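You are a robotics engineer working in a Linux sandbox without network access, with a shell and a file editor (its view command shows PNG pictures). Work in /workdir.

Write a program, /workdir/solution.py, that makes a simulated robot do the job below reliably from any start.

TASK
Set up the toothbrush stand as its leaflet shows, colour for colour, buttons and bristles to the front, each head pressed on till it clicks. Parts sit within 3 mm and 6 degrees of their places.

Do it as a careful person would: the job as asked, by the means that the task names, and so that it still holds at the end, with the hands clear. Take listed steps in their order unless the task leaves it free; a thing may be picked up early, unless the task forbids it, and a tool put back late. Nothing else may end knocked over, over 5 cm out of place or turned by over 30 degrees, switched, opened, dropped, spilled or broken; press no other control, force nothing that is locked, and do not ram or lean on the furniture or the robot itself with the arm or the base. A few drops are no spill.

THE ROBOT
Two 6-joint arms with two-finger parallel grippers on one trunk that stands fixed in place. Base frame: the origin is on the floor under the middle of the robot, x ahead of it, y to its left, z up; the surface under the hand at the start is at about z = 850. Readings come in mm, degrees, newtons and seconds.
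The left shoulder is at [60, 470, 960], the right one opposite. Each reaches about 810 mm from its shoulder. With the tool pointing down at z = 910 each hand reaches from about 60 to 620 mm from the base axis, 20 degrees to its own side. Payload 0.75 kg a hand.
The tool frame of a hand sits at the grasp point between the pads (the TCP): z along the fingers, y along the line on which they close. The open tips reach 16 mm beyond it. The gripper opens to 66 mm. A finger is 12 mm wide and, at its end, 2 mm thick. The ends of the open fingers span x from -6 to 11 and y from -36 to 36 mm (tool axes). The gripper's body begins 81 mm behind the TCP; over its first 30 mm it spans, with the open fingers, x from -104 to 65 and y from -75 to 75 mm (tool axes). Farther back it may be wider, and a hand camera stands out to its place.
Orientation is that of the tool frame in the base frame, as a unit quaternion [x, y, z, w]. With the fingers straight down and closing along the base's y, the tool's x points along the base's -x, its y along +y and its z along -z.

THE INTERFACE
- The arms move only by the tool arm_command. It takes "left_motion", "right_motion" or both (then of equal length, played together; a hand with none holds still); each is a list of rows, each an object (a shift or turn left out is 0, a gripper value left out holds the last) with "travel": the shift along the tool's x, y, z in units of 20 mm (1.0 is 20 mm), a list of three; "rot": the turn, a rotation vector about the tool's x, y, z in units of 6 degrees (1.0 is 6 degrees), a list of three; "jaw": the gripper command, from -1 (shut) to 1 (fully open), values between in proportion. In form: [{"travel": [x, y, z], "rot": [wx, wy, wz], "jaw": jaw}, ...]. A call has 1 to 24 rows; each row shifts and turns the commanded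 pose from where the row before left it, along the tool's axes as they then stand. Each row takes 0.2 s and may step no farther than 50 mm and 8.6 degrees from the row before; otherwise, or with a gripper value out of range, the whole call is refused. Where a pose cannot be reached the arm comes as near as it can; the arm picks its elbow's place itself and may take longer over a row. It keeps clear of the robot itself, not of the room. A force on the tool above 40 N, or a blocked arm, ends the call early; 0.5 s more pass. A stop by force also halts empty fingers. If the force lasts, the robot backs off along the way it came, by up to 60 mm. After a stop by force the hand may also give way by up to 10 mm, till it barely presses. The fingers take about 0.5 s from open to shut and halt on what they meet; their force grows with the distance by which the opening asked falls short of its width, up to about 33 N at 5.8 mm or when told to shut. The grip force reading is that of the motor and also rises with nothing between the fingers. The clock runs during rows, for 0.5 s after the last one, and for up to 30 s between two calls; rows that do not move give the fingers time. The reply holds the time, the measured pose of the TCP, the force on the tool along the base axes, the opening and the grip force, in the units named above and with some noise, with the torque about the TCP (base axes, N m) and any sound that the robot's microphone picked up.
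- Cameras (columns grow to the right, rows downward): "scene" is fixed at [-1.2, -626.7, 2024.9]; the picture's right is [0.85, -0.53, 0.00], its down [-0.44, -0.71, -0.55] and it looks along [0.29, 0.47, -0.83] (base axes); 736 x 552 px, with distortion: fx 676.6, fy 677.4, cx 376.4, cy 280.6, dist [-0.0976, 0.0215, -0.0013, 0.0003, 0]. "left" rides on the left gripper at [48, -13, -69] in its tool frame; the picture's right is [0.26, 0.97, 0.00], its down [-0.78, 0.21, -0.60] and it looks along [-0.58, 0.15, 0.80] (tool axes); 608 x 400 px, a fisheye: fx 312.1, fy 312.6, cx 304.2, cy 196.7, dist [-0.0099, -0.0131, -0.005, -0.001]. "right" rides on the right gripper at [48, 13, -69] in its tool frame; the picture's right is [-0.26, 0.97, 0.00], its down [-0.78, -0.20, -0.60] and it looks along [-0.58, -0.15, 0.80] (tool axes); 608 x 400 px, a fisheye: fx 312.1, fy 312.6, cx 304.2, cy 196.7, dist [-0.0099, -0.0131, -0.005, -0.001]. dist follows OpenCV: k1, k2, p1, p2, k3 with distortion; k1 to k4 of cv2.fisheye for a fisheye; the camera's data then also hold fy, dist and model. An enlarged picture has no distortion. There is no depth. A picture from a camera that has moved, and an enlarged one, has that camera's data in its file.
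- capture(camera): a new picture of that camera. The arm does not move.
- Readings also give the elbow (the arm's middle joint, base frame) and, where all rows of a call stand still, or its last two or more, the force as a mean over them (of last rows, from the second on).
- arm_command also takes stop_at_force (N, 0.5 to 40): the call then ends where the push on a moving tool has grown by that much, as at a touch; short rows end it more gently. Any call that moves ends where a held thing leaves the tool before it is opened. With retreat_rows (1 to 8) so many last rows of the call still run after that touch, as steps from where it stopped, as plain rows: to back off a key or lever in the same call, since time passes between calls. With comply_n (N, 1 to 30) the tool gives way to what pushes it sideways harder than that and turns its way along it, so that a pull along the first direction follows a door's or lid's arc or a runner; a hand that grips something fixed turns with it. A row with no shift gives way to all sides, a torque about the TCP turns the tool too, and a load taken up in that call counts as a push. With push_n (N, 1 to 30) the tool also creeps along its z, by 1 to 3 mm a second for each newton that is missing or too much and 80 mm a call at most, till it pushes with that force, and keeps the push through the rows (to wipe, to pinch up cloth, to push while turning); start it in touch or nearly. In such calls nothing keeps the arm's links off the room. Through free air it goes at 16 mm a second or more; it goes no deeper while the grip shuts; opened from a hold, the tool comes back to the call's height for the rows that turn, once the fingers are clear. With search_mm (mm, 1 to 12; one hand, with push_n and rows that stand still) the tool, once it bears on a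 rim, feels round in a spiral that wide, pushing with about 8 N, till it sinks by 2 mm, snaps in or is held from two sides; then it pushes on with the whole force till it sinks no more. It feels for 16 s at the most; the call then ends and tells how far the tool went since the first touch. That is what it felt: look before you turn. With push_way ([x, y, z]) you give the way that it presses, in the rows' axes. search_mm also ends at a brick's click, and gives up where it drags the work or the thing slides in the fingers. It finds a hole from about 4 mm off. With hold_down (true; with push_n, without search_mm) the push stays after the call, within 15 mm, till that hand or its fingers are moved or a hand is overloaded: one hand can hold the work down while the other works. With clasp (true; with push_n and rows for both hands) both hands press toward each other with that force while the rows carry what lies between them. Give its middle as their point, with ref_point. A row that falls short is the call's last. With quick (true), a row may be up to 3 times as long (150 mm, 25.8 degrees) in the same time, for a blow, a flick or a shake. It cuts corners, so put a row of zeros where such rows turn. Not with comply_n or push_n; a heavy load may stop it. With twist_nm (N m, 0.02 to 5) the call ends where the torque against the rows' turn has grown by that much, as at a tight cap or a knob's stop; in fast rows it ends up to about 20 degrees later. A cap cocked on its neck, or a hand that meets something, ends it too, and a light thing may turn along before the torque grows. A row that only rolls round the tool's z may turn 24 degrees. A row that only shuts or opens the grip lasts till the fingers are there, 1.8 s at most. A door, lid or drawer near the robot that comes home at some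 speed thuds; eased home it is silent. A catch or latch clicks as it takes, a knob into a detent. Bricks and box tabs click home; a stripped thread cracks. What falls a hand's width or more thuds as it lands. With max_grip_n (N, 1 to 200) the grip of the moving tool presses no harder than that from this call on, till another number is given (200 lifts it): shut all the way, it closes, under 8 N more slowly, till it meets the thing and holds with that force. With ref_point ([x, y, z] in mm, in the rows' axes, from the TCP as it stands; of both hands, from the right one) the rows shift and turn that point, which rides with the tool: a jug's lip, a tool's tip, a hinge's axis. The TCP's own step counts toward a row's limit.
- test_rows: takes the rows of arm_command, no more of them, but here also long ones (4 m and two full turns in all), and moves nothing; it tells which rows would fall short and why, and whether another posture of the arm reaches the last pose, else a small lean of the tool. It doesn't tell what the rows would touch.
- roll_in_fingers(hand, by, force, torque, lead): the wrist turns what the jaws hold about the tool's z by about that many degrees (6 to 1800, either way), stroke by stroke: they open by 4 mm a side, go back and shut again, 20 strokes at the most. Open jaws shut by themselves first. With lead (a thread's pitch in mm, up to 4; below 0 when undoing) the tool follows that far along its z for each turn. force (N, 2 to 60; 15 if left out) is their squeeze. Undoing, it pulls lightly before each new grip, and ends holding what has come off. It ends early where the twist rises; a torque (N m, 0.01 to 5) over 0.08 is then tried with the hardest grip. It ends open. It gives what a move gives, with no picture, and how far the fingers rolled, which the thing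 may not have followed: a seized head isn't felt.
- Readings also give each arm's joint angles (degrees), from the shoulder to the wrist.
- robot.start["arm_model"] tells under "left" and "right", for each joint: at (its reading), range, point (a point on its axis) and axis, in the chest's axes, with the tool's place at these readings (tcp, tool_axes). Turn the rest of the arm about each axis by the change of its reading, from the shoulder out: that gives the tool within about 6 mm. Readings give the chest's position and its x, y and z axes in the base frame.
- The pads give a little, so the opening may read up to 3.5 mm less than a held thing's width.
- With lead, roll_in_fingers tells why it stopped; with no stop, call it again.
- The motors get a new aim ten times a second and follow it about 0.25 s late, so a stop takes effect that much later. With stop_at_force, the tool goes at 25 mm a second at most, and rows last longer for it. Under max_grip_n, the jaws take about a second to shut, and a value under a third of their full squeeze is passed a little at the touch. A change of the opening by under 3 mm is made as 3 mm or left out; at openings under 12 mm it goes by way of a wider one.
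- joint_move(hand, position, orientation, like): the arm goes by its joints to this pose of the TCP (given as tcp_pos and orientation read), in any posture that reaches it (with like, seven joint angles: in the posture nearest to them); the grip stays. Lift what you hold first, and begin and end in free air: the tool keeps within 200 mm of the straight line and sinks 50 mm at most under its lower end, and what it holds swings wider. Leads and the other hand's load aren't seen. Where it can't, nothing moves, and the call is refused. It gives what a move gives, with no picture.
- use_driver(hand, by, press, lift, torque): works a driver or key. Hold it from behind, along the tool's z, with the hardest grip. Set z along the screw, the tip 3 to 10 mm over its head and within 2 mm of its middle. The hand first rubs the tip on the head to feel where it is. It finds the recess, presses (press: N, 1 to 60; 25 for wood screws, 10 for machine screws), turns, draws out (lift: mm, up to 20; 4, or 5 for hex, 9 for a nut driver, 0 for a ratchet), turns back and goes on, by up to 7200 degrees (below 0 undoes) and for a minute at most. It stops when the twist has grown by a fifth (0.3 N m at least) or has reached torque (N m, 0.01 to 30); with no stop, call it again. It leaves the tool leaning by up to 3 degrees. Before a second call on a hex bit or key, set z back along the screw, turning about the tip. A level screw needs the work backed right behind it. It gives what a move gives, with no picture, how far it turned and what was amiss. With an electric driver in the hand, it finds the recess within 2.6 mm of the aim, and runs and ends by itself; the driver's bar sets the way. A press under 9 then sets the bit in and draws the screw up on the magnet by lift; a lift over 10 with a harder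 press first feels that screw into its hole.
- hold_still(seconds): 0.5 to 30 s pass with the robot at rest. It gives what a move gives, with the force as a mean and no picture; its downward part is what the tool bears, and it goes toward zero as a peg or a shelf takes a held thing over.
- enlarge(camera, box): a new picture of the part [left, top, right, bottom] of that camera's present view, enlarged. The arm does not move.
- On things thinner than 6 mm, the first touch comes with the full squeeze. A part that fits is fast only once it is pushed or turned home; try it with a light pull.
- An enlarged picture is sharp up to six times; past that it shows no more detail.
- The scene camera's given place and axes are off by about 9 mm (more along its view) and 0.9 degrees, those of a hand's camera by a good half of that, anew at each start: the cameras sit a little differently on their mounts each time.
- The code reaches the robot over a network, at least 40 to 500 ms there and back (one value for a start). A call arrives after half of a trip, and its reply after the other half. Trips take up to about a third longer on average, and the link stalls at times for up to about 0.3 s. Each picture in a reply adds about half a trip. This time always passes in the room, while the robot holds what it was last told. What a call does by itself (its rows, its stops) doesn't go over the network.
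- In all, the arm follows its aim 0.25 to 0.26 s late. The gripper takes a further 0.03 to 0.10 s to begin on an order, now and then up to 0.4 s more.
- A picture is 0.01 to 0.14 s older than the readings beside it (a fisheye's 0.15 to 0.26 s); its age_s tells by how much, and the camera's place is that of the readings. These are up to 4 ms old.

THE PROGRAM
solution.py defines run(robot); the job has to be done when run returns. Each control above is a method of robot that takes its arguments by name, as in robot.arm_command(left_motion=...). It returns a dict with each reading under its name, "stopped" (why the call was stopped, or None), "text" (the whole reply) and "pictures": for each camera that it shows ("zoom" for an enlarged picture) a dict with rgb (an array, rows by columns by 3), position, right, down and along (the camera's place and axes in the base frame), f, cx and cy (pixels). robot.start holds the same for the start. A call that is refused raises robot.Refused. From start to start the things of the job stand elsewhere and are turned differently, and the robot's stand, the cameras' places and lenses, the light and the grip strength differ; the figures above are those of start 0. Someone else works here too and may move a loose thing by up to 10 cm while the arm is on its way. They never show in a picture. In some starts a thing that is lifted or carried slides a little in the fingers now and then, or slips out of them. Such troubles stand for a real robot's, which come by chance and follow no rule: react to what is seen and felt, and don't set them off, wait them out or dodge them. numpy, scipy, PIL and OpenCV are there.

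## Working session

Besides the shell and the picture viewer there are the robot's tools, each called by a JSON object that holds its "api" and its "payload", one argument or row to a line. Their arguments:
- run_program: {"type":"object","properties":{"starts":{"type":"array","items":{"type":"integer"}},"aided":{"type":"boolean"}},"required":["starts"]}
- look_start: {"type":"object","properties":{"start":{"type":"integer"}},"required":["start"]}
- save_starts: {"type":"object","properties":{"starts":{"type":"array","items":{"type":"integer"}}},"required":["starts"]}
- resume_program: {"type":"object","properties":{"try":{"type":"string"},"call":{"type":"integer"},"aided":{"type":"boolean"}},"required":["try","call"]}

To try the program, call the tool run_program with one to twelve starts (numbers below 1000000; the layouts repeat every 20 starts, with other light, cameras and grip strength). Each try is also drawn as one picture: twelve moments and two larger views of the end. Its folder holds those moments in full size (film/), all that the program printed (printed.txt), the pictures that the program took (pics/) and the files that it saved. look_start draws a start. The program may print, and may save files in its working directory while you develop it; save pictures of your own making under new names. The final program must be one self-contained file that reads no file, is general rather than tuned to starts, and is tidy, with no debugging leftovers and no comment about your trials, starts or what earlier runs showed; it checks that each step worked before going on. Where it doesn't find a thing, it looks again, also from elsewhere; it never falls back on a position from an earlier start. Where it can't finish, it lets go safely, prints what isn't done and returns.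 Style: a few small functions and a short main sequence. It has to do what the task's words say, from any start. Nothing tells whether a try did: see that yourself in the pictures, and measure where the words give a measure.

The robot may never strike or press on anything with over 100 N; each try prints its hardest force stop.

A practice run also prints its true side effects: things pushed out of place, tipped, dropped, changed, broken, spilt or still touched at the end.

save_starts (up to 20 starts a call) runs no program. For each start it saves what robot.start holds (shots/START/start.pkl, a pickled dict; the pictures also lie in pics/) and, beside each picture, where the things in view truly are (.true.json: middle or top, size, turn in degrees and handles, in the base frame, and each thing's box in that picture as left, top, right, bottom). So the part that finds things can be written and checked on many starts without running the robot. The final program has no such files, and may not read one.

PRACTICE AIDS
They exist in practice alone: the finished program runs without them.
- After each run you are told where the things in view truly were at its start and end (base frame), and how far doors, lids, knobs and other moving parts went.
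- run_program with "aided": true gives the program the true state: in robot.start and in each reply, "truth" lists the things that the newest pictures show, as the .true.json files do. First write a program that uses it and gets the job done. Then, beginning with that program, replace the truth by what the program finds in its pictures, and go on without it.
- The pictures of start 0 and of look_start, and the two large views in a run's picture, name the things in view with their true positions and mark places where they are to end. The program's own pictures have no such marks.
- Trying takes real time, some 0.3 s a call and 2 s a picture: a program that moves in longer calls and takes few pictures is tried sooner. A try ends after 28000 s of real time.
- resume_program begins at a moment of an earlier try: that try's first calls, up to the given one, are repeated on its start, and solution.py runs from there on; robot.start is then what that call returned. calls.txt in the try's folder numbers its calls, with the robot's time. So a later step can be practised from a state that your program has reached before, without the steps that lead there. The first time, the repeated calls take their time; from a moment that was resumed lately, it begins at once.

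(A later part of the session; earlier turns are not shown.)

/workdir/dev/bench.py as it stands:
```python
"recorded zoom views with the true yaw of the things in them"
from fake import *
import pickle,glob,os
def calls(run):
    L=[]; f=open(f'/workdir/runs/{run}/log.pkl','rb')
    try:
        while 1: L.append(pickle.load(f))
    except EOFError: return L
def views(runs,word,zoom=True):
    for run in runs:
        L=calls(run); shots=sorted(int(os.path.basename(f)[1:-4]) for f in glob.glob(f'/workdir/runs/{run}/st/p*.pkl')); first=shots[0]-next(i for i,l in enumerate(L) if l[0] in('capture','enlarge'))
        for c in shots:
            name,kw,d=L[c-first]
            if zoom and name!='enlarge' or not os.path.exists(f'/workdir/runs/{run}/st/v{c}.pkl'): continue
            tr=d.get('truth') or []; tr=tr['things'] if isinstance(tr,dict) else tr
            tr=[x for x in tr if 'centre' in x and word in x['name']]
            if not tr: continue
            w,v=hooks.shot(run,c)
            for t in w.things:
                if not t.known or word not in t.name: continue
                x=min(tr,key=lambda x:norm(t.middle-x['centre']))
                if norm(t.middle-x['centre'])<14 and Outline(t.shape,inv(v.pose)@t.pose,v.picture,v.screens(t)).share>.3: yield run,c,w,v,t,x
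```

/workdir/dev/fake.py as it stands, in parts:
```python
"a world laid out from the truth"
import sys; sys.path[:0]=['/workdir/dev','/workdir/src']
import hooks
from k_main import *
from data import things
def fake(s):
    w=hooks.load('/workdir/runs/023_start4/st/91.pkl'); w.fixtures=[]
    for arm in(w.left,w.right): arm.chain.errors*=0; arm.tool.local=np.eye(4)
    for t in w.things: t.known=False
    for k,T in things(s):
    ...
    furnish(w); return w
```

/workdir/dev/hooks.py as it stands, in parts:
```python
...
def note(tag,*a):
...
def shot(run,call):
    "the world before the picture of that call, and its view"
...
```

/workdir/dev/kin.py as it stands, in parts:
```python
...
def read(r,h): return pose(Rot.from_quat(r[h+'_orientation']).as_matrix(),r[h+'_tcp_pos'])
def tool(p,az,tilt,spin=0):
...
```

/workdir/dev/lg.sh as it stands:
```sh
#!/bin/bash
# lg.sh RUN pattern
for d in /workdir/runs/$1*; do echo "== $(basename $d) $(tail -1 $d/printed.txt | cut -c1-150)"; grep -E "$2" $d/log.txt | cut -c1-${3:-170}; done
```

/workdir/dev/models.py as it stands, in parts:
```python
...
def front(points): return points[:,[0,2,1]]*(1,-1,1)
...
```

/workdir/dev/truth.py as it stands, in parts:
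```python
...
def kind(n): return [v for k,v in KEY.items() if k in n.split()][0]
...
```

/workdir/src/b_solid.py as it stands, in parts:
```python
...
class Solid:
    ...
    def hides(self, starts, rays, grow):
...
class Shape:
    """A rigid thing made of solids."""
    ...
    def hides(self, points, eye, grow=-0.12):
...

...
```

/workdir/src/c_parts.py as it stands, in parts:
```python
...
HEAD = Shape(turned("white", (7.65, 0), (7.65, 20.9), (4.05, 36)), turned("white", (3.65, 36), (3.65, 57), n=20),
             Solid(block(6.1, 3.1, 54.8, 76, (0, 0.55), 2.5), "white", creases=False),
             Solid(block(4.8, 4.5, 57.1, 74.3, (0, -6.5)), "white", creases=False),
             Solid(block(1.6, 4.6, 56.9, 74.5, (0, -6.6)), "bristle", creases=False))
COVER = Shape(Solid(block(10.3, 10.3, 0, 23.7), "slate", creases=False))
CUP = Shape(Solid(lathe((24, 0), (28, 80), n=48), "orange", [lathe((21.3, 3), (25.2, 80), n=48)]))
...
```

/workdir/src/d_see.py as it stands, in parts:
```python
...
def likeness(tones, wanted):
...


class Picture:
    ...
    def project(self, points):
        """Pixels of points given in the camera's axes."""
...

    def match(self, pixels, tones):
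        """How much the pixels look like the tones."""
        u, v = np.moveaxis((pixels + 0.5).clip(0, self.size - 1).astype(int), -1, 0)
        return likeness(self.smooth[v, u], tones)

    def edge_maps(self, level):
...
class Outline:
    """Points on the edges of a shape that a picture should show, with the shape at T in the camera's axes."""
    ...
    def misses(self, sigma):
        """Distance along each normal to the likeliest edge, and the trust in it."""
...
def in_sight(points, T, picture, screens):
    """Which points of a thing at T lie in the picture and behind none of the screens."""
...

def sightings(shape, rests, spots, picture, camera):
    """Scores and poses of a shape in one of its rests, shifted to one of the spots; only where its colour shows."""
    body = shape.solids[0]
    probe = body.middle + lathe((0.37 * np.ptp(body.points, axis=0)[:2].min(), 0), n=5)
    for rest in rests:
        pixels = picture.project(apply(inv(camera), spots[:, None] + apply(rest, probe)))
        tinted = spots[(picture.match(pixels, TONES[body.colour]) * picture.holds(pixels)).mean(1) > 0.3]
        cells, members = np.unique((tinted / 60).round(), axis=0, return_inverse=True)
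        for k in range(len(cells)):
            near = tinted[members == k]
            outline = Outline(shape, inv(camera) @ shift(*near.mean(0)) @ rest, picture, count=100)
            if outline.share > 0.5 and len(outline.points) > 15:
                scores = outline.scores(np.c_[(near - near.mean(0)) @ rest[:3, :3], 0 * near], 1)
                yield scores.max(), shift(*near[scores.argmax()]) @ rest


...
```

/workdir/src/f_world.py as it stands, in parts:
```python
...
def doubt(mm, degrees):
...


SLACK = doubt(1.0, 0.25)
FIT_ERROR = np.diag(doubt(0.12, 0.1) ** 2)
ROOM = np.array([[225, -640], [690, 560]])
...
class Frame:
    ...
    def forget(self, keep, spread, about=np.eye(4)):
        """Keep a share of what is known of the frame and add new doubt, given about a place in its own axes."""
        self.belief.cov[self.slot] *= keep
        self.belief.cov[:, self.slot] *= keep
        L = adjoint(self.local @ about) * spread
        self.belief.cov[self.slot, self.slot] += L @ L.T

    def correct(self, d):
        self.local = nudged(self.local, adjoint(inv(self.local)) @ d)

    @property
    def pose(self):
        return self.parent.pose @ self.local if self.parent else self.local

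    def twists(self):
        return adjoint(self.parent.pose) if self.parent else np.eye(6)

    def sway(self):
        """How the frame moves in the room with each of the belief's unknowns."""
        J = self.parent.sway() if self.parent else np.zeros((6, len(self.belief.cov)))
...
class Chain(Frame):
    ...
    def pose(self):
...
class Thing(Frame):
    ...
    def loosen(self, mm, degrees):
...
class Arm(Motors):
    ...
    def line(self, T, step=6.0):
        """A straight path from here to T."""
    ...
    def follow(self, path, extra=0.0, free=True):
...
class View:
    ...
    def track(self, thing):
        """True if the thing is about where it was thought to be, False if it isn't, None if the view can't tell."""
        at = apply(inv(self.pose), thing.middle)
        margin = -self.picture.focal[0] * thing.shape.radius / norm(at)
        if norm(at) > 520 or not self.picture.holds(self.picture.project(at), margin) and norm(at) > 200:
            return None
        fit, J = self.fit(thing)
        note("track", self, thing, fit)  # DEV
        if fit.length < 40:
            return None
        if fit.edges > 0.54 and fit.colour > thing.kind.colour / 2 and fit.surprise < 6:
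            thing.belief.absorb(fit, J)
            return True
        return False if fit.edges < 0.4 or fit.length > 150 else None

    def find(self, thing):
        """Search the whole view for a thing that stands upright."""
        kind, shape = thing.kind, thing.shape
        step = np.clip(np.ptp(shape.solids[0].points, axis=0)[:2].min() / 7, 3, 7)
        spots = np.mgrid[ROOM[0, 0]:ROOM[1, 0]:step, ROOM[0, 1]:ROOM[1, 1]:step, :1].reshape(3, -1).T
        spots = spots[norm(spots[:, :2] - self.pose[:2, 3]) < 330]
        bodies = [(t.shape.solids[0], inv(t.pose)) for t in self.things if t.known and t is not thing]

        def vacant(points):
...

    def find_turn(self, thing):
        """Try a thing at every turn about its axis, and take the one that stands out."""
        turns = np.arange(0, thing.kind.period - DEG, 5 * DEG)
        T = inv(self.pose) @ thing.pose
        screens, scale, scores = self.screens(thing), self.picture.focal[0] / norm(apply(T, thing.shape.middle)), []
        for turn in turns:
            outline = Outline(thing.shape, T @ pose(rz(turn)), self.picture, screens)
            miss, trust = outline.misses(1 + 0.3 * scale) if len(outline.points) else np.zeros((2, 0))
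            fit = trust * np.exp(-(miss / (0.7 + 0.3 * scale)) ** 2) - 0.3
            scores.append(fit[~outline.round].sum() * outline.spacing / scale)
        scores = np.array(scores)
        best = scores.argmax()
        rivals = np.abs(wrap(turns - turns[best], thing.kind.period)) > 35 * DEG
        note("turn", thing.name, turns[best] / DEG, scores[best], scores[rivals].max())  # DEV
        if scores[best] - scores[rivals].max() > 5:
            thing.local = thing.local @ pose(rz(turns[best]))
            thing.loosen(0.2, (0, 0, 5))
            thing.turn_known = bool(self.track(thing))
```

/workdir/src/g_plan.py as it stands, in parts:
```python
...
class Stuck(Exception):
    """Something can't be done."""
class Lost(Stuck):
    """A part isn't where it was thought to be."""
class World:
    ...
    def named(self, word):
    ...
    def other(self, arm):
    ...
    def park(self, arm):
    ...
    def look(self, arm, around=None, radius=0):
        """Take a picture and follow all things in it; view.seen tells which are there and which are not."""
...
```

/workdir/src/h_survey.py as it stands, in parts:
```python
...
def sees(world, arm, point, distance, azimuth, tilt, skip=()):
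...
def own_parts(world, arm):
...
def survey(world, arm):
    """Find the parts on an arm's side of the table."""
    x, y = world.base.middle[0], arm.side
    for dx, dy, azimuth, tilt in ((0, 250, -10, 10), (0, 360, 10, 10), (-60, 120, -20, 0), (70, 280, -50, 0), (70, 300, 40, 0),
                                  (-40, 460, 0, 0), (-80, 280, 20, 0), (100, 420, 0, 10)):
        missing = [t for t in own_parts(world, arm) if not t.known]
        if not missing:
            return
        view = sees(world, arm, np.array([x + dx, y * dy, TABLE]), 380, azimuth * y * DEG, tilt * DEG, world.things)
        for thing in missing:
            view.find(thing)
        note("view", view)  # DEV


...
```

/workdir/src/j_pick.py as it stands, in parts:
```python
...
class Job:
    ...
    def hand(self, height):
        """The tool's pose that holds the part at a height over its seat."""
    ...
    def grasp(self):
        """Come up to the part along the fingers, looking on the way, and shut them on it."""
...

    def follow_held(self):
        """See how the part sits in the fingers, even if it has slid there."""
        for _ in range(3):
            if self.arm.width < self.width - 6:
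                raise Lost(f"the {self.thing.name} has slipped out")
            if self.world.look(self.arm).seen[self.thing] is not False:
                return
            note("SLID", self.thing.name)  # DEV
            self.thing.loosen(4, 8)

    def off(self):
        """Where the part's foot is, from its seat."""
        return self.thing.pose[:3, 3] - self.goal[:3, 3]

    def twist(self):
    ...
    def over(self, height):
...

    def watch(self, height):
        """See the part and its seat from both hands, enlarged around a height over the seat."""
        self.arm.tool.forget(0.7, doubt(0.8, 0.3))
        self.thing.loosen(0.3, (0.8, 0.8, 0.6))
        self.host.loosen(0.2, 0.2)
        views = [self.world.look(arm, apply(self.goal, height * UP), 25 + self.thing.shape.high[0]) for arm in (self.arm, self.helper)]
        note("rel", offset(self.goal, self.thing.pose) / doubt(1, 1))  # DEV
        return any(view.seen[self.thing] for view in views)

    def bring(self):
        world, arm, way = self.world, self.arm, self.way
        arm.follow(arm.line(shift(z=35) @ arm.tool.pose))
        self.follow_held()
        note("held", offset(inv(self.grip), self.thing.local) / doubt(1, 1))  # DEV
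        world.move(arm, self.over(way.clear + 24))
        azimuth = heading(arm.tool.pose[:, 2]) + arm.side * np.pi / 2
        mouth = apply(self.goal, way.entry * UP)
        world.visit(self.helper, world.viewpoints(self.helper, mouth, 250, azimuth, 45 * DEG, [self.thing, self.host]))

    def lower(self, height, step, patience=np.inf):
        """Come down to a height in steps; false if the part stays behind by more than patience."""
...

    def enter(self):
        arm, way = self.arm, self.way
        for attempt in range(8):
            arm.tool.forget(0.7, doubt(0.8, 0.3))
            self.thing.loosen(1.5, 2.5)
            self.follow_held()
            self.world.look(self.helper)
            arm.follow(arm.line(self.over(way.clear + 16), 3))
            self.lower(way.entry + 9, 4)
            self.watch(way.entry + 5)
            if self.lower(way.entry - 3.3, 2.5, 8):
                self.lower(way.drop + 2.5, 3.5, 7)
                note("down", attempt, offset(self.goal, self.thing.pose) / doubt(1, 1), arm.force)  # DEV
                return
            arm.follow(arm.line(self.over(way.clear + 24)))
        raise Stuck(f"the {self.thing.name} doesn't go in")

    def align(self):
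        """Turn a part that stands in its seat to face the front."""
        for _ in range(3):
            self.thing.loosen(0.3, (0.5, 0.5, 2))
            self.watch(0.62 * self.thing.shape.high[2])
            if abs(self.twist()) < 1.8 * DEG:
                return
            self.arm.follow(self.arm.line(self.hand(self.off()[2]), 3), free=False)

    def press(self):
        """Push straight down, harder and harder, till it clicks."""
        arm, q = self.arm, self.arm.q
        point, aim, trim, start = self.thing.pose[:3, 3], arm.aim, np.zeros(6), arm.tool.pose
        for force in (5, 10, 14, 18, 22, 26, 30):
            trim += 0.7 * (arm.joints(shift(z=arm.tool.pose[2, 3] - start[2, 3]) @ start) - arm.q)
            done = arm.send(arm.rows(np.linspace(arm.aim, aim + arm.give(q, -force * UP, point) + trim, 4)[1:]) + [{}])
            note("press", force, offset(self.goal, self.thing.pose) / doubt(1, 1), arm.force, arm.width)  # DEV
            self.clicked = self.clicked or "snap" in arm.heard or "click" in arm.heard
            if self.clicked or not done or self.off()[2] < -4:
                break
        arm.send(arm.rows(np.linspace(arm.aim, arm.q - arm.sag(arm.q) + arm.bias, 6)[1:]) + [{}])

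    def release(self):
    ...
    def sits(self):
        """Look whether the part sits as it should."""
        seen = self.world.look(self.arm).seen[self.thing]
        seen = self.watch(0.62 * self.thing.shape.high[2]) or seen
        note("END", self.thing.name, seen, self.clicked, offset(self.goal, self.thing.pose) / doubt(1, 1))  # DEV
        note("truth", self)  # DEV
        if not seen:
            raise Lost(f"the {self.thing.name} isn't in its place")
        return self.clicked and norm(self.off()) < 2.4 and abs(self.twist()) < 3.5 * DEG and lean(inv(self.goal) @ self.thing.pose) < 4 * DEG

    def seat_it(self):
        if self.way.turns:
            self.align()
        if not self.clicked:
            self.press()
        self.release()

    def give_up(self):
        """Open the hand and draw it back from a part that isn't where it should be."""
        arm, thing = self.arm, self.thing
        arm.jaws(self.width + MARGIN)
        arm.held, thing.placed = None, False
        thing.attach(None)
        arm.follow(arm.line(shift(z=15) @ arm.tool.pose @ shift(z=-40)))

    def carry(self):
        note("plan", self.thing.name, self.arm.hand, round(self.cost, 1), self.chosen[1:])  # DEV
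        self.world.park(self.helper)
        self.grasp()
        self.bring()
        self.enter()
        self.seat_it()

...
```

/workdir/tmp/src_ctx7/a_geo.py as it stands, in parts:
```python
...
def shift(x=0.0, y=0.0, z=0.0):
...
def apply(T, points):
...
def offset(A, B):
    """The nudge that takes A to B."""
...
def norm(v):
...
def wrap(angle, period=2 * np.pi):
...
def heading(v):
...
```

```bash
cd /workdir; export OMP_NUM_THREADS=1 OPENBLAS_NUM_THREADS=1
python - <<'E'
s=open('src/c_parts.py').read()
s=s.replace('''COVER = Shape(''','''BLUE_TUFTS = np.array([(x, y, z) for x in (-1.2, 0, 1.2)
                       for y, z in [(-11.25, z) for z in np.linspace(58.8, 73.3, 5)] + [(y, 74.55) for y in (-4, -7, -10)]])
COVER = Shape(''')
open('src/c_parts.py','w').write(s)

s=open('src/d_see.py').read()
s=s.replace('''    def match(self, pixels, tones):
        """How much the pixels look like the tones."""
        u, v = np.moveaxis((pixels + 0.5).clip(0, self.size - 1).astype(int), -1, 0)
        return likeness(self.smooth[v, u], tones)
''','''    def tones_at(self, pixels):
        u, v = np.moveaxis((pixels + 0.5).clip(0, self.size - 1).astype(int), -1, 0)
        return self.smooth[v, u]

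    def match(self, pixels, tones):
        return likeness(self.tones_at(pixels), tones)
''')
s=s.replace('''def sightings(shape''','''def turn_score(shape, T, picture, screens):
    """How well a picture shows those features of a shape that tell its turn."""
    outline, scale = Outline(shape, T, picture, screens), picture.focal[0] / norm(apply(T, shape.middle))
    miss, trust = outline.misses(1 + 0.3 * scale) if len(outline.points) else np.zeros((2, 0))
    score = (trust * np.exp(-(miss / (0.7 + 0.3 * scale)) ** 2) - 0.3)[~outline.round].sum() * outline.spacing / scale
    if shape is HEAD:
        seen = ~shape.hides(BLUE_TUFTS, inv(T)[:3, 3]) & in_sight(BLUE_TUFTS, T, picture, screens)
        blue = (picture.tones_at(picture.project(apply(T, BLUE_TUFTS))) @ (0, -1, 1) / 0.3).clip(0, 1)
        score += 2 * (blue - 0.4) @ seen
    return score


def sightings(shape''',1)
open('src/d_see.py','w').write(s)

s=open('src/f_world.py').read()
s=s.replace('''FIT_ERROR = ''','''SLIP = doubt((5, 1.5, 5), (3, 10, 3))  # how a part may have slid in the fingers, in the tool's axes
FIT_ERROR = ''')
s=s.replace('''    @property
    def middle(self):''','''    def slip(self, share):
        self.forget(1, share * SLIP, inv(self.local))

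    @property
    def middle(self):''')
s=s.replace('''        if fit.length < 40:
            return None
        if fit.edges > 0.54 and fit.colour > thing.kind.colour / 2 and fit.surprise < 6:
''','''        if fit.length < 40:
            return None
        if thing in (self.arm.held, self.other.held) and fit.length > 150 and (fit.edges < 0.75 or fit.surprise > 6):
            fit = self.slid(thing, fit)
        if fit.edges > 0.54 and fit.surprise < 6:
''')
s=s.replace('''    def find(self, thing):''','''    def slid(self, thing, fit):
        """The fit of a held thing, unless one in which it has slid in the fingers is clearly better."""
        cov = thing.belief.cov.copy()
        thing.slip(1)
        wide, _ = self.fit(thing)
        note("slid", thing.name, *np.round([fit.edges, wide.edges, wide.length / fit.length], 2), offset(fit.T, wide.T) / doubt(1, 1))  # DEV
        if wide.edges > max(fit.edges + 0.12 * (fit.surprise < 6), 0.62) and wide.length > 0.7 * fit.length:
            return wide
        thing.belief.cov = cov
        return fit

    def find(self, thing):''')
a=s.index('    def find_turn(self')
s=s[:a]+'''    def find_turn(self, thing):
        """Try a thing at every turn about its axis, and take the one that stands out."""
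        period, T, screens = thing.kind.period, inv(self.pose) @ thing.pose, self.screens(thing)
        turns = wrap(np.arange(0, period - DEG, 4 * DEG), period)
        scores = np.array([turn_score(thing.shape, T @ pose(rz(turn)), self.picture, screens) for turn in turns])
        best = turns[scores.argmax()]
        rivals = np.abs(wrap(turns - best, period)) > (14 if thing.shape is HEAD else 35) * DEG
        note("turn", thing.name, *np.round([best / DEG, scores.max(), scores[rivals].max()]))  # DEV
        if scores.max() - scores[rivals].max() > 5 and (abs(best) > 6 * DEG or not thing.turn_known):
            thing.local = thing.local @ pose(rz(best))
            thing.loosen(0.2, (0, 0, 4))
            thing.turn_known = bool(self.track(thing))
'''
open('src/f_world.py','w').write(s)

s=open('src/h_survey.py').read()
a=s.index('    x, y = world.base.middle[0], arm.side'); b=s.index('        for thing in missing:')
s=s[:a]+'''    for x, y, azimuth, tilt in ((440, 250, -10, 10), (420, 360, 10, 10), (350, 220, -20, 0), (520, 270, -50, 0), (380, 70, -30, 0),
                                (520, 350, 20, 10), (330, 340, 20, 10), (430, 470, 0, 0), (500, 150, -30, 20), (400, 280, 45, 25)):
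        missing = [t for t in own_parts(world, arm) if not t.known]
        if not missing:
            return
        view = sees(world, arm, np.array([x, y * arm.side, TABLE]), 370, azimuth * arm.side * DEG, tilt * DEG, world.things)
'''+s[b:]
open('src/h_survey.py','w').write(s)

s=open('src/j_pick.py').read()
a=s.index('    def follow_held(self):'); b=s.index('    def off(self):')
s=s[:a]+'''    def follow_held(self):
        """See how the part sits in the fingers."""
        if self.arm.width < self.width - 6:
            raise Lost(f"the {self.thing.name} has slipped out")
        self.thing.slip(0.15)
        self.world.look(self.arm)

'''+s[b:]
a=s.index('    def watch(self, height):'); b=s.index('    def bring(self):')
s=s[:a]+'''    def watch(self, point):
        """Enlarged views of a point from both hands: those of them that show the part."""
        self.arm.tool.forget(0.7, doubt(0.8, 0.3))
        self.thing.loosen(0.3, (0.8, 0.8, 0.6))
        self.host.loosen(0.2, 0.2)
        views = [self.world.look(arm, point, 25 + self.thing.shape.high[0]) for arm in (self.arm, self.helper)]
        note("rel", offset(self.goal, self.thing.pose) / doubt(1, 1))  # DEV
        return [view for view in views if view.seen[self.thing]]

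    def watch_mouth(self):
        return self.watch(apply(self.goal, (self.way.entry + 4) * UP))

    def watch_face(self):
        views = self.watch(apply(self.thing.pose, 0.72 * self.thing.shape.high[2] * UP))
        for view in views if self.thing.shape is HEAD else []:
            view.find_turn(self.thing)
        return views

'''+s[b:]
a=s.index('    def enter(self):'); b=s.index('    def press(self):')
s=s[:a]+'''    def enter(self):
        """Lower the part from over its seat; true if it goes in."""
        arm, way = self.arm, self.way
        arm.tool.forget(0.7, doubt(0.8, 0.3))
        self.follow_held()
        self.world.look(self.helper)
        arm.follow(arm.line(self.over(way.clear + 16), 3))
        self.lower(way.entry + 9, 4)
        self.watch_mouth()
        if not self.lower(way.entry - 3.3, 2.5, 8):
            return False
        self.lower(way.drop + 2.5, 3.5, 7)
        note("down", offset(self.goal, self.thing.pose) / doubt(1, 1), arm.force)  # DEV
        return self.is_in()

    def is_in(self):
        if self.host.name.endswith("handle") or self.host.name == "head":
            self.host.loosen(0.6, 0.6)
        return bool(self.watch_mouth()) and norm(self.off()[:2]) < 6 and self.off()[2] < (self.way.drop + 4.2 if self.clicked else 16)

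    def align(self):
        """Turn a part that stands in its seat to face the front."""
        for _ in range(3):
            self.thing.loosen(0.3, (0.5, 0.5, 2))
            self.watch_face()
            if abs(self.twist()) < 1.8 * DEG:
                return
            self.arm.follow(self.arm.line(self.hand(self.off()[2]), 3), free=False)

'''+s[b:]
s=s.replace('''        seen = self.watch(0.62 * self.thing.shape.high[2]) or seen
''','''        seen = bool(self.watch_face()) or seen
''')
a=s.index('    def seat_it(self):'); b=s.index('    def give_up(self):')
s=s[:a]+'''    def seat_it(self):
        """Face and press the part as its sort needs; true if it may be let go."""
        if self.way.turns:
            self.align()
        if not self.clicked:
            self.press()
        return self.clicked or self.is_in()

'''+s[b:]
a=s.index('    def carry(self):')
s=s[:a]+'''    def insert(self):
        for _ in range(8):
            if self.enter() and self.seat_it():
                return self.release()
            note("AGAIN")  # DEV
            self.arm.follow(self.arm.line(self.over(self.way.clear + 24)))
            self.thing.slip(0.25)
        raise Stuck(f"the {self.thing.name} doesn't go in")

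    def carry(self):
        note("plan", self.thing.name, self.arm.hand, round(self.cost, 1), self.chosen[1:])  # DEV
        self.world.park(self.helper)
        self.grasp()
        self.bring()
        self.insert()

    def check(self):
        """Take the part again and set it right as long as it doesn't sit well; a head is then pressed by its neck."""
        if not self.clicked:
            self.grip, self.width = shift(z=11) @ self.grip, 13
        for again in range(3):
            if self.sits() or again == 2:
                break
            self.grasp()
            self.watch_mouth()
            self.arm.follow(self.arm.line(self.hand(self.off()[2] if self.clicked else 9), 3), free=False)
            self.seat_it()
            self.release()
        note("mark", self.world, self.thing.name)  # DEV
'''
open('src/j_pick.py','w').write(s)
E
cat > tmp/t2.py <<'E'
"replay the floss views of 041_start36"
import sys; sys.path[:0]=['/workdir/dev']
from bench import *
for c in (918,922,923,929,930,937,938,943,944):
    w,v=hooks.shot('041_start36',c); t=w.named('floss')[0]; hooks.LOG.clear()
    for u in sorted(w.things,key=lambda u:-u.shape.radius): r=v.track(u); (u is t) and print(c,r,end=' ')
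    print([l[2:] for l in hooks.LOG if l[0]=='slid'], t.middle, heading(t.pose[:,0])/DEG)
E
python tmp/t2.py
```

```text
918 True [] [ 411.61 -335.12  913.61] -88.038365056692
922 True [(np.float64(0.74), np.float64(0.74), np.float64(1.01), array([-0.01, -0.01,  0.03,  0.02,  0.13, -0.03]))] [299.76 -36.14 935.  ] -90.54464046806342
923 True [] [299.77 -36.31 935.02] -90.57178564821736
929 True [(np.float64(0.69), np.float64(0.73), np.float64(0.93), array([-0.95,  0.18, -2.05, -0.29, -0.99,  0.09]))] [294.52 -36.27 912.16] -91.30268637467768
930 True [(np.float64(0.49), np.float64(0.9), np.float64(0.99), array([ 2.72, -2.35,  2.44, -0.37, -0.04,  5.33]))] [292.14 -38.62 914.74] -85.96176423669303
937 True [] [298.89 -37.3  931.36] -89.4658728938702
938 False [] [299.04 -37.51 931.19] -89.42808055272897
943 True [] [293.63 -36.25 916.75] -88.41448549638628
944 True [(np.float64(0.62), np.float64(0.93), np.float64(1.01), array([ 0.94, -1.93,  0.47, -0.71, -1.48,  6.26]))] [292.23 -37.55 917.83] -81.88177708662569
```

```bash
cd /workdir; sed -i 's/and fit.length > 150 and (fit.edges < 0.75/and fit.length > 100 and (fit.edges < 0.75/' src/f_world.py
```

```text
(no output)
```

{"api": "run_program", "payload": {
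  "starts": [21,23,25,28,30,33,38],
  "aided": true
}}

```text
start 21: the program ran to its end; ended at 1728 s after 983 calls; force stops 0; side effects: none; picture: runs/042_start21/film.png
truly, at the start (base frame, mm): toothbrush stand base middle [393.0, -8.0, 869.0], turned 17.0 degrees; brush holder bar middle [316.0, 264.0, 864.0], turned -92.0 degrees; white toothbrush handle middle [389.0, 252.0, 937.0], turned -67.0 degrees; blue ring middle [463.0, 181.0, 865.0], turned -92.0 degrees; bristle cover middle [359.0, -325.0, 867.0], turned -98.0 degrees; black toothbrush handle middle [387.0, 184.0, 937.0], turned -122.0 degrees; yellow ring middle [468.0, 317.0, 865.0], turned -92.0 degrees; bristle cover middle [338.0, -386.0, 867.0], turned 114.0 degrees; pink toothbrush handle middle [392.0, 320.0, 937.0], turned -82.0 degrees; green ring middle [465.0, 249.0, 865.0], turned -92.0 degrees; bristle cover middle [467.0, -428.0, 867.0], turned 16.0 degrees; rinse cup middle [460.0, -237.0, 895.0], turned -92.0 degrees; mint toothpaste tube middle [407.0, -395.0, 917.0], turned 133.0 degrees; purple floss box middle [299.0, -427.0, 879.0], turned -175.0 degrees; sonic brush head middle [305.0, -224.0, 893.0], turned -112.0 degrees; sonic brush head middle [303.0, -285.0, 893.0], turned -77.0 degrees
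truly, at the end (base frame, mm): toothbrush stand base middle [315.0, -24.0, 869.0], turned -93.0 degrees; brush holder bar middle [343.0, -25.0, 881.0], turned -93.0 degrees; white toothbrush handle middle [346.0, 40.0, 954.0], turned -93.0 degrees; blue ring middle [346.0, 40.0, 1012.0], turned 167.0 degrees; bristle cover middle [341.0, -23.0, 1083.0], turned 88.0 degrees; black toothbrush handle middle [344.0, -25.0, 954.0], turned -90.0 degrees; yellow ring middle [344.0, -25.0, 1012.0], turned 69.0 degrees; bristle cover middle [337.0, -89.0, 1083.0], turned -92.0 degrees; pink toothbrush handle middle [340.0, -90.0, 954.0], turned -93.0 degrees; green ring middle [340.0, -90.0, 1012.0], turned -81.0 degrees; bristle cover middle [343.0, 39.0, 1083.0], turned -4.0 degrees; rinse cup middle [290.0, 56.0, 912.0], turned -74.0 degrees; mint toothpaste tube middle [285.0, -22.0, 934.0], turned 88.0 degrees; purple floss box middle [282.0, -97.0, 896.0], turned 88.0 degrees; sonic brush head middle [345.0, 40.0, 1055.0], turned -93.0 degrees; sonic brush head middle [342.0, -25.0, 1055.0], turned -91.0 degrees
done

start 23: the program ran to its end; ended at 2004 s after 1285 calls; force stops 0; side effects: none; picture: runs/042_start23/film.png
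truly, at the start (base frame, mm): toothbrush stand base middle [438.0, -42.0, 869.0], turned 163.0 degrees; brush holder bar middle [360.0, 235.0, 864.0], turned -92.0 degrees; white toothbrush handle middle [434.0, 223.0, 937.0], turned -67.0 degrees; blue ring middle [508.0, 153.0, 865.0], turned -92.0 degrees; bristle cover middle [438.0, -272.0, 867.0], turned -90.0 degrees; black toothbrush handle middle [432.0, 155.0, 937.0], turned -122.0 degrees; yellow ring middle [512.0, 289.0, 865.0], turned -92.0 degrees; bristle cover middle [411.0, -341.0, 867.0], turned 35.0 degrees; pink toothbrush handle middle [436.0, 291.0, 937.0], turned -82.0 degrees; green ring middle [510.0, 221.0, 865.0], turned -92.0 degrees; bristle cover middle [353.0, -452.0, 867.0], turned 140.0 degrees; rinse cup middle [515.0, -288.0, 895.0], turned -49.0 degrees; mint toothpaste tube middle [522.0, -365.0, 917.0], turned -90.0 degrees; purple floss box middle [446.0, -461.0, 879.0], turned -76.0 degrees; sonic brush head middle [366.0, -271.0, 893.0], turned -110.0 degrees; sonic brush head middle [366.0, -332.0, 893.0], turned -75.0 degrees
truly, at the end (base frame, mm): toothbrush stand base middle [360.0, -37.0, 869.0], turned -91.0 degrees; brush holder bar middle [389.0, -37.0, 881.0], turned -91.0 degrees; white toothbrush handle middle [390.0, 27.0, 954.0], turned -89.0 degrees; blue ring middle [389.0, 27.0, 1012.0], turned -168.0 degrees; bristle cover middle [384.0, -101.0, 1083.0], turned -1.0 degrees; black toothbrush handle middle [389.0, -37.0, 954.0], turned -94.0 degrees; yellow ring middle [389.0, -38.0, 1012.0], turned -45.0 degrees; bristle cover middle [386.0, -36.0, 1083.0], turned 176.0 degrees; pink toothbrush handle middle [388.0, -102.0, 954.0], turned -92.0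 degrees; green ring middle [387.0, -102.0, 1012.0], turned -17.0 degrees; bristle cover middle [386.0, 26.0, 1083.0], turned -180.0 degrees; rinse cup middle [332.0, 42.0, 912.0], turned -20.0 degrees; mint toothpaste tube middle [330.0, -37.0, 934.0], turned -90.0 degrees; purple floss box middle [329.0, -111.0, 896.0], turned 90.0 degrees; sonic brush head middle [388.0, 27.0, 1055.0], turned -89.0 degrees; sonic brush head middle [386.0, -102.0, 1055.0], turned -92.0 degrees
done

start 25: the program ran to its end; ended at 1682 s after 1015 calls; force stops 1, the hardest at 40 N; side effects: none; picture: runs/042_start25/film.png
truly, at the start (base frame, mm): toothbrush stand base middle [387.0, 44.0, 869.0], turned 59.0 degrees; brush holder bar middle [317.0, 349.0, 864.0], turned -96.0 degrees; white toothbrush handle middle [389.0, 331.0, 937.0], turned -71.0 degrees; blue ring middle [457.0, 255.0, 865.0], turned -96.0 degrees; bristle cover middle [406.0, -183.0, 867.0], turned -99.0 degrees; black toothbrush handle middle [382.0, 263.0, 937.0], turned -126.0 degrees; yellow ring middle [472.0, 390.0, 865.0], turned -96.0 degrees; bristle cover middle [429.0, -290.0, 867.0], turned -40.0 degrees; pink toothbrush handle middle [396.0, 399.0, 937.0], turned -86.0 degrees; green ring middle [465.0, 323.0, 865.0], turned -96.0 degrees; bristle cover middle [362.0, -355.0, 867.0], turned -59.0 degrees; rinse cup middle [507.0, -186.0, 895.0], turned 79.0 degrees; mint toothpaste tube middle [473.0, -289.0, 917.0], turned -99.0 degrees; purple floss box middle [448.0, -397.0, 879.0], turned -13.0 degrees; sonic brush head middle [335.0, -171.0, 893.0], turned -119.0 degrees; sonic brush head middle [325.0, -231.0, 893.0], turned -84.0 degrees
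truly, at the end (base frame, mm): toothbrush stand base middle [307.0, 30.0, 869.0], turned -87.0 degrees; brush holder bar middle [335.0, 32.0, 881.0], turned -87.0 degrees; white toothbrush handle middle [331.0, 97.0, 954.0], turned -85.0 degrees; blue ring middle [332.0, 96.0, 1012.0], turned 167.0 degrees; bristle cover middle [328.0, 97.0, 1083.0], turned 7.0 degrees; black toothbrush handle middle [335.0, 32.0, 954.0], turned -87.0 degrees; yellow ring middle [335.0, 32.0, 1012.0], turned 20.0 degrees; bristle cover middle [336.0, -34.0, 1083.0], turned 91.0 degrees; pink toothbrush handle middle [339.0, -33.0, 954.0], turned -95.0 degrees; green ring middle [338.0, -33.0, 1012.0], turned -83.0 degrees; bristle cover middle [332.0, 33.0, 1083.0], turned 92.0 degrees; rinse cup middle [273.0, 105.0, 912.0], turned 83.0 degrees; mint toothpaste tube middle [277.0, 29.0, 934.0], turned -85.0 degrees; purple floss box middle [281.0, -47.0, 896.0], turned -85.0 degrees; sonic brush head middle [330.0, 96.0, 1055.0], turned -81.0 degrees; sonic brush head middle [337.0, -33.0, 1055.0], turned -87.0 degrees
done

start 28: the program ran to its end; ended at 2067 s after 1104 calls; force stops 0; side effects: none; picture: runs/042_start28/film.png
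truly, at the start (base frame, mm): toothbrush stand base middle [456.0, -4.0, 869.0], turned 15.0 degrees; brush holder bar middle [367.0, 306.0, 864.0], turned -89.0 degrees; white toothbrush handle middle [441.0, 297.0, 937.0], turned -64.0 degrees; blue ring middle [519.0, 230.0, 865.0], turned -89.0 degrees; bristle cover middle [431.0, -213.0, 867.0], turned -69.0 degrees; black toothbrush handle middle [443.0, 229.0, 937.0], turned -119.0 degrees; yellow ring middle [516.0, 366.0, 865.0], turned -89.0 degrees; bristle cover middle [409.0, -257.0, 867.0], turned -177.0 degrees; pink toothbrush handle middle [440.0, 365.0, 937.0], turned -79.0 degrees; green ring middle [517.0, 298.0, 865.0], turned -89.0 degrees; bristle cover middle [458.0, -307.0, 867.0], turned 120.0 degrees; rinse cup middle [535.0, -152.0, 895.0], turned 171.0 degrees; mint toothpaste tube middle [519.0, -254.0, 917.0], turned -86.0 degrees; purple floss box middle [539.0, -315.0, 879.0], turned 4.0 degrees; sonic brush head middle [358.0, -171.0, 893.0], turned -106.0 degrees; sonic brush head middle [362.0, -232.0, 893.0], turned -71.0 degrees
truly, at the end (base frame, mm): toothbrush stand base middle [366.0, 24.0, 869.0], turned -91.0 degrees; brush holder bar middle [395.0, 24.0, 881.0], turned -90.0 degrees; white toothbrush handle middle [395.0, 89.0, 954.0], turned -91.0 degrees; blue ring middle [395.0, 89.0, 1012.0], turned 179.0 degrees; bristle cover middle [391.0, -40.0, 1083.0], turned -1.0 degrees; black toothbrush handle middle [395.0, 24.0, 954.0], turned -93.0 degrees; yellow ring middle [395.0, 24.0, 1012.0], turned -69.0 degrees; bristle cover middle [392.0, 90.0, 1083.0], turned -92.0 degrees; pink toothbrush handle middle [394.0, -41.0, 954.0], turned -91.0 degrees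; green ring middle [394.0, -41.0, 1012.0], turned -83.0 degrees; bristle cover middle [392.0, 24.0, 1083.0], turned 87.0 degrees; rinse cup middle [338.0, 103.0, 912.0], turned 180.0 degrees; mint toothpaste tube middle [336.0, 23.0, 934.0], turned -90.0 degrees; purple floss box middle [335.0, -51.0, 896.0], turned -89.0 degrees; sonic brush head middle [393.0, 24.0, 1055.0], turned -93.0 degrees; sonic brush head middle [392.0, -41.0, 1055.0], turned -91.0 degrees
done

start 30: the program ran to its end; ended at 452 s after 233 calls; force stops 0; side effects: none; picture: runs/042_start30/film.png
truly, at the start (base frame, mm): toothbrush stand base middle [523.0, 18.0, 869.0], turned 92.0 degrees; brush holder bar middle [381.0, 32.0, 859.0], turned 72.0 degrees; white toothbrush handle middle [442.0, 270.0, 937.0], turned -65.0 degrees; blue ring middle [518.0, 202.0, 865.0], turned -90.0 degrees; bristle cover middle [462.0, -247.0, 867.0], turned 179.0 degrees; black toothbrush handle middle [442.0, 202.0, 937.0], turned -120.0 degrees; yellow ring middle [518.0, 338.0, 865.0], turned -90.0 degrees; bristle cover middle [408.0, -292.0, 867.0], turned 164.0 degrees; pink toothbrush handle middle [442.0, 338.0, 937.0], turned -80.0 degrees; green ring middle [518.0, 270.0, 865.0], turned -90.0 degrees; bristle cover middle [354.0, -413.0, 867.0], turned 71.0 degrees; rinse cup middle [523.0, -244.0, 895.0], turned -99.0 degrees; mint toothpaste tube middle [472.0, -332.0, 917.0], turned -14.0 degrees; purple floss box middle [417.0, -331.0, 879.0], turned 167.0 degrees; sonic brush head middle [371.0, -210.0, 893.0], turned -119.0 degrees; sonic brush head middle [361.0, -271.0, 893.0], turned -84.0 degrees
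truly, at the end (base frame, mm): toothbrush stand base middle [426.0, -4.0, 869.0], turned 67.0 degrees; brush holder bar middle [401.0, 6.0, 881.0], turned 67.0 degrees; white toothbrush handle middle [442.0, 270.0, 937.0], turned -65.0 degrees; blue ring middle [518.0, 202.0, 865.0], turned -90.0 degrees; bristle cover middle [462.0, -247.0, 867.0], turned 179.0 degrees; black toothbrush handle middle [442.0, 202.0, 937.0], turned -120.0 degrees; yellow ring middle [518.0, 338.0, 865.0], turned -90.0 degrees; bristle cover middle [408.0, -292.0, 867.0], turned 164.0 degrees; pink toothbrush handle middle [442.0, 338.0, 937.0], turned -80.0 degrees; green ring middle [518.0, 270.0, 865.0], turned -90.0 degrees; bristle cover middle [354.0, -413.0, 867.0], turned 71.0 degrees; rinse cup middle [523.0, -244.0, 895.0], turned -99.0 degrees; mint toothpaste tube middle [472.0, -332.0, 917.0], turned -14.0 degrees; purple floss box middle [417.0, -331.0, 879.0], turned 167.0 degrees; sonic brush head middle [371.0, -210.0, 893.0], turned -119.0 degrees; sonic brush head middle [361.0, -271.0, 893.0], turned -84.0 degrees
FAIL Stuck("the base's pockets are out of reach")

start 33: the program ran to its end; ended at 1639 s after 956 calls; force stops 0; side effects: none; picture: runs/042_start33/film.png
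truly, at the start (base frame, mm): toothbrush stand base middle [429.0, -38.0, 869.0], turned -27.0 degrees; brush holder bar middle [364.0, 283.0, 864.0], turned -92.0 degrees; white toothbrush handle middle [437.0, 270.0, 937.0], turned -67.0 degrees; blue ring middle [510.0, 199.0, 865.0], turned -92.0 degrees; bristle cover middle [477.0, -228.0, 867.0], turned -97.0 degrees; black toothbrush handle middle [434.0, 202.0, 937.0], turned -122.0 degrees; yellow ring middle [516.0, 335.0, 865.0], turned -92.0 degrees; bristle cover middle [476.0, -291.0, 867.0], turned 134.0 degrees; pink toothbrush handle middle [440.0, 338.0, 937.0], turned -82.0 degrees; green ring middle [513.0, 267.0, 865.0], turned -92.0 degrees; bristle cover middle [458.0, -395.0, 867.0], turned -98.0 degrees; rinse cup middle [550.0, -250.0, 895.0], turned 174.0 degrees; mint toothpaste tube middle [527.0, -388.0, 917.0], turned -38.0 degrees; purple floss box middle [422.0, -340.0, 879.0], turned -21.0 degrees; sonic brush head middle [373.0, -222.0, 893.0], turned -113.0 degrees; sonic brush head middle [370.0, -283.0, 893.0], turned -78.0 degrees
truly, at the end (base frame, mm): toothbrush stand base middle [367.0, -12.0, 869.0], turned -87.0 degrees; brush holder bar middle [395.0, -11.0, 881.0], turned -87.0 degrees; white toothbrush handle middle [392.0, 54.0, 954.0], turned -86.0 degrees; blue ring middle [392.0, 54.0, 1012.0], turned 172.0 degrees; bristle cover middle [392.0, -11.0, 1083.0], turned -89.0 degrees; black toothbrush handle middle [395.0, -11.0, 954.0], turned -87.0 degrees; yellow ring middle [395.0, -11.0, 1012.0], turned -58.0 degrees; bristle cover middle [396.0, -75.0, 1083.0], turned -93.0 degrees; pink toothbrush handle middle [398.0, -76.0, 954.0], turned -93.0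 degrees; green ring middle [398.0, -76.0, 1012.0], turned -96.0 degrees; bristle cover middle [388.0, 55.0, 1083.0], turned -89.0 degrees; rinse cup middle [334.0, 65.0, 912.0], turned -173.0 degrees; mint toothpaste tube middle [336.0, -14.0, 934.0], turned -87.0 degrees; purple floss box middle [340.0, -89.0, 896.0], turned 94.0 degrees; sonic brush head middle [390.0, 54.0, 1055.0], turned -91.0 degrees; sonic brush head middle [397.0, -76.0, 1055.0], turned -90.0 degrees
done

start 38: the program ran to its end; ended at 1772 s after 1007 calls; force stops 0; side effects: none; picture: runs/042_start38/film.png
truly, at the start (base frame, mm): toothbrush stand base middle [377.0, 19.0, 869.0], turned 162.0 degrees; brush holder bar middle [321.0, 285.0, 864.0], turned -89.0 degrees; white toothbrush handle middle [396.0, 276.0, 937.0], turned -64.0 degrees; blue ring middle [473.0, 210.0, 865.0], turned -89.0 degrees; bristle cover middle [361.0, -237.0, 867.0], turned -82.0 degrees; black toothbrush handle middle [397.0, 208.0, 937.0], turned -119.0 degrees; bristle cover middle [287.0, -421.0, 867.0], turned 98.0 degrees; pink toothbrush handle middle [394.0, 344.0, 937.0], turned -79.0 degrees; green ring middle [471.0, 278.0, 865.0], turned -89.0 degrees; bristle cover middle [370.0, -384.0, 867.0], turned -48.0 degrees; rinse cup middle [445.0, -233.0, 895.0], turned -82.0 degrees; mint toothpaste tube middle [457.0, -317.0, 917.0], turned -82.0 degrees; purple floss box middle [384.0, -318.0, 879.0], turned -146.0 degrees; sonic brush head middle [290.0, -246.0, 893.0], turned -102.0 degrees; sonic brush head middle [298.0, -307.0, 893.0], turned -67.0 degrees; sonic brush head middle [307.0, -367.0, 893.0], turned -42.0 degrees
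truly, at the end (base frame, mm): toothbrush stand base middle [324.0, -17.0, 869.0], turned -88.0 degrees; brush holder bar middle [352.0, -16.0, 881.0], turned -88.0 degrees; white toothbrush handle middle [349.0, 49.0, 954.0], turned -71.0 degrees; blue ring middle [349.0, 50.0, 1012.0], turned -151.0 degrees; bristle cover middle [351.0, -81.0, 1083.0], turned 1.0 degrees; black toothbrush handle middle [352.0, -16.0, 954.0], turned -88.0 degrees; yellow ring middle [352.0, -15.0, 1012.0], turned -22.0 degrees; bristle cover middle [349.0, -14.0, 1083.0], turned -86.0 degrees; pink toothbrush handle middle [354.0, -80.0, 954.0], turned -86.0 degrees; green ring middle [354.0, -80.0, 1012.0], turned -88.0 degrees; bristle cover middle [345.0, 50.0, 1083.0], turned -86.0 degrees; rinse cup middle [292.0, 59.0, 912.0], turned -62.0 degrees; mint toothpaste tube middle [293.0, -18.0, 934.0], turned -85.0 degrees; purple floss box middle [297.0, -94.0, 896.0], turned -88.0 degrees; sonic brush head middle [347.0, 49.0, 1055.0], turned -88.0 degrees; sonic brush head middle [353.0, -80.0, 1055.0], turned -89.0 degrees
done
```

```bash
cd /workdir
for p in "25 pink" "33 pink" "38 white"; do set -- $p; echo "== $p"; grep -E "spy.* $2 \[|TRUE $2|plan (head|cover|.* ring)|snap|turn $2" runs/042_start$1/log.txt | sed -E "s/spy.*($2 \[[^;]*).*/\1/; s/\(\(\(.*//; s/arm_command None heard//" | cut -c1-110 | tr '\n' ' ' | sed 's/  */ /g'; echo; done; dev/lg.sh 042 "stopped in.*(force|block)|LOST|MOVED|thud" 170
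```

```text
== 25 pink
[229] turn pink handle 0.0 18.0 4.0 [239] pink [395, 399, 972] y-86 t1 d35 [244] pink [338, -38, 994] y-86 t1 d441 [249] pink [337, -35, 982] y-86 t0 d12 [261] pink [339, -32, 956] y-86 t0 d26 [270] TRUE pink handle at [ 64.5 27.7 104. ] yaw 0 tilt 0 | est [ 63.9 27.4 104.5] yaw 0.5 age 0 [372] plan green ring left 0.6 [420] plan yellow ring left 0.6 [463] plan blue ring left 0.6 [513] plan head right 2.1 [552] !! : snap [564] plan head right 2.2 [604] !! : snap [616] plan head right 1.8 [659] !! : snap [679] pink [338, -34, 955] y-93 t0 d0 [682] pink [339, -34, 955] y-98 t0 d1 [701] plan cover right 1.7 [743] plan cover right 0.3 [787] plan cover right 1.2 
== 33 pink
[127] turn pink handle 0.0 15.0 3.0 [137] pink [440, 338, 971] y-82 t0 d34 [142] pink [396, -79, 993] y-86 t0 d420 [148] pink [398, -75, 980] y-86 t1 d14 [159] pink [399, -76, 960] y-85 t0 d20 [162] pink [393, -80, 990] y-85 t0 d31 [168] pink [397, -76, 980] y-86 t1 d12 [179] pink [397, -75, 956] y-86 t1 d24 [188] TRUE pink handle at [ 64.5 27.7 104. ] yaw 1 tilt 0 | est [ 63.8 27.8 104.7] yaw -0.4 age 0 [286] plan green ring left 1.1 [335] plan yellow ring left 0.7 [383] plan blue ring left 0.8 [435] plan head right 1.9 [478] !! : snap [491] plan head right 2.1 [550] !! : snap [560] plan head right 2.0 [601] !! : snap [621] pink [397, -76, 955] y-92 t1 d1 [624] pink [397, -76, 955] y-88 t1 d0 [642] pink [399, -77, 955] y-93 t0 d1 [657] plan cover right 0.9 [711] plan cover right 0.5 [755] plan cover right 0.4 
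== 38 white
[246] turn white handle 0.0 14.0 3.0 [256] white [394, 276, 970] y-64 t0 d33 [261] white [341, 47, 994] y-86 t1 d236 [267] white [350, 48, 980] y-86 t1 d17 [278] white [349, 50, 955] y-86 t1 d25 [290] TRUE white handle at [-65.1 28.3 104. ] yaw 0 tilt 0 | est [-65.4 28. 104.1] yaw 0.5 age 0 [342] plan green ring left 0.6 [386] plan yellow ring left 0.5 [433] plan blue ring left 0.6 [483] plan head right 1.8 [521] white [350, 51, 955] y-65 t1 d0 [524] white [348, 51, 955] y-69 t1 d2 [531] !! : snap [543] plan head right 2.2 [589] !! : snap [599] plan head right 2.1 [637] !! : snap [653] plan cover right 0.6 [699] plan cover right 0.3 [741] plan cover right 0.4 
== 042_start21 done
== 042_start23 done
[629] LOST the head has moved
== 042_start25 done
[77] !! arm_command stopped in row 22 (left hand): the force on the tool passed its limit at 40 N (the readings are from after the stop); the commanded pose is now the me
== 042_start28 done
== 042_start30 FAIL Stuck("the base's pockets are out of reach")
== 042_start33 done
== 042_start38 done
```

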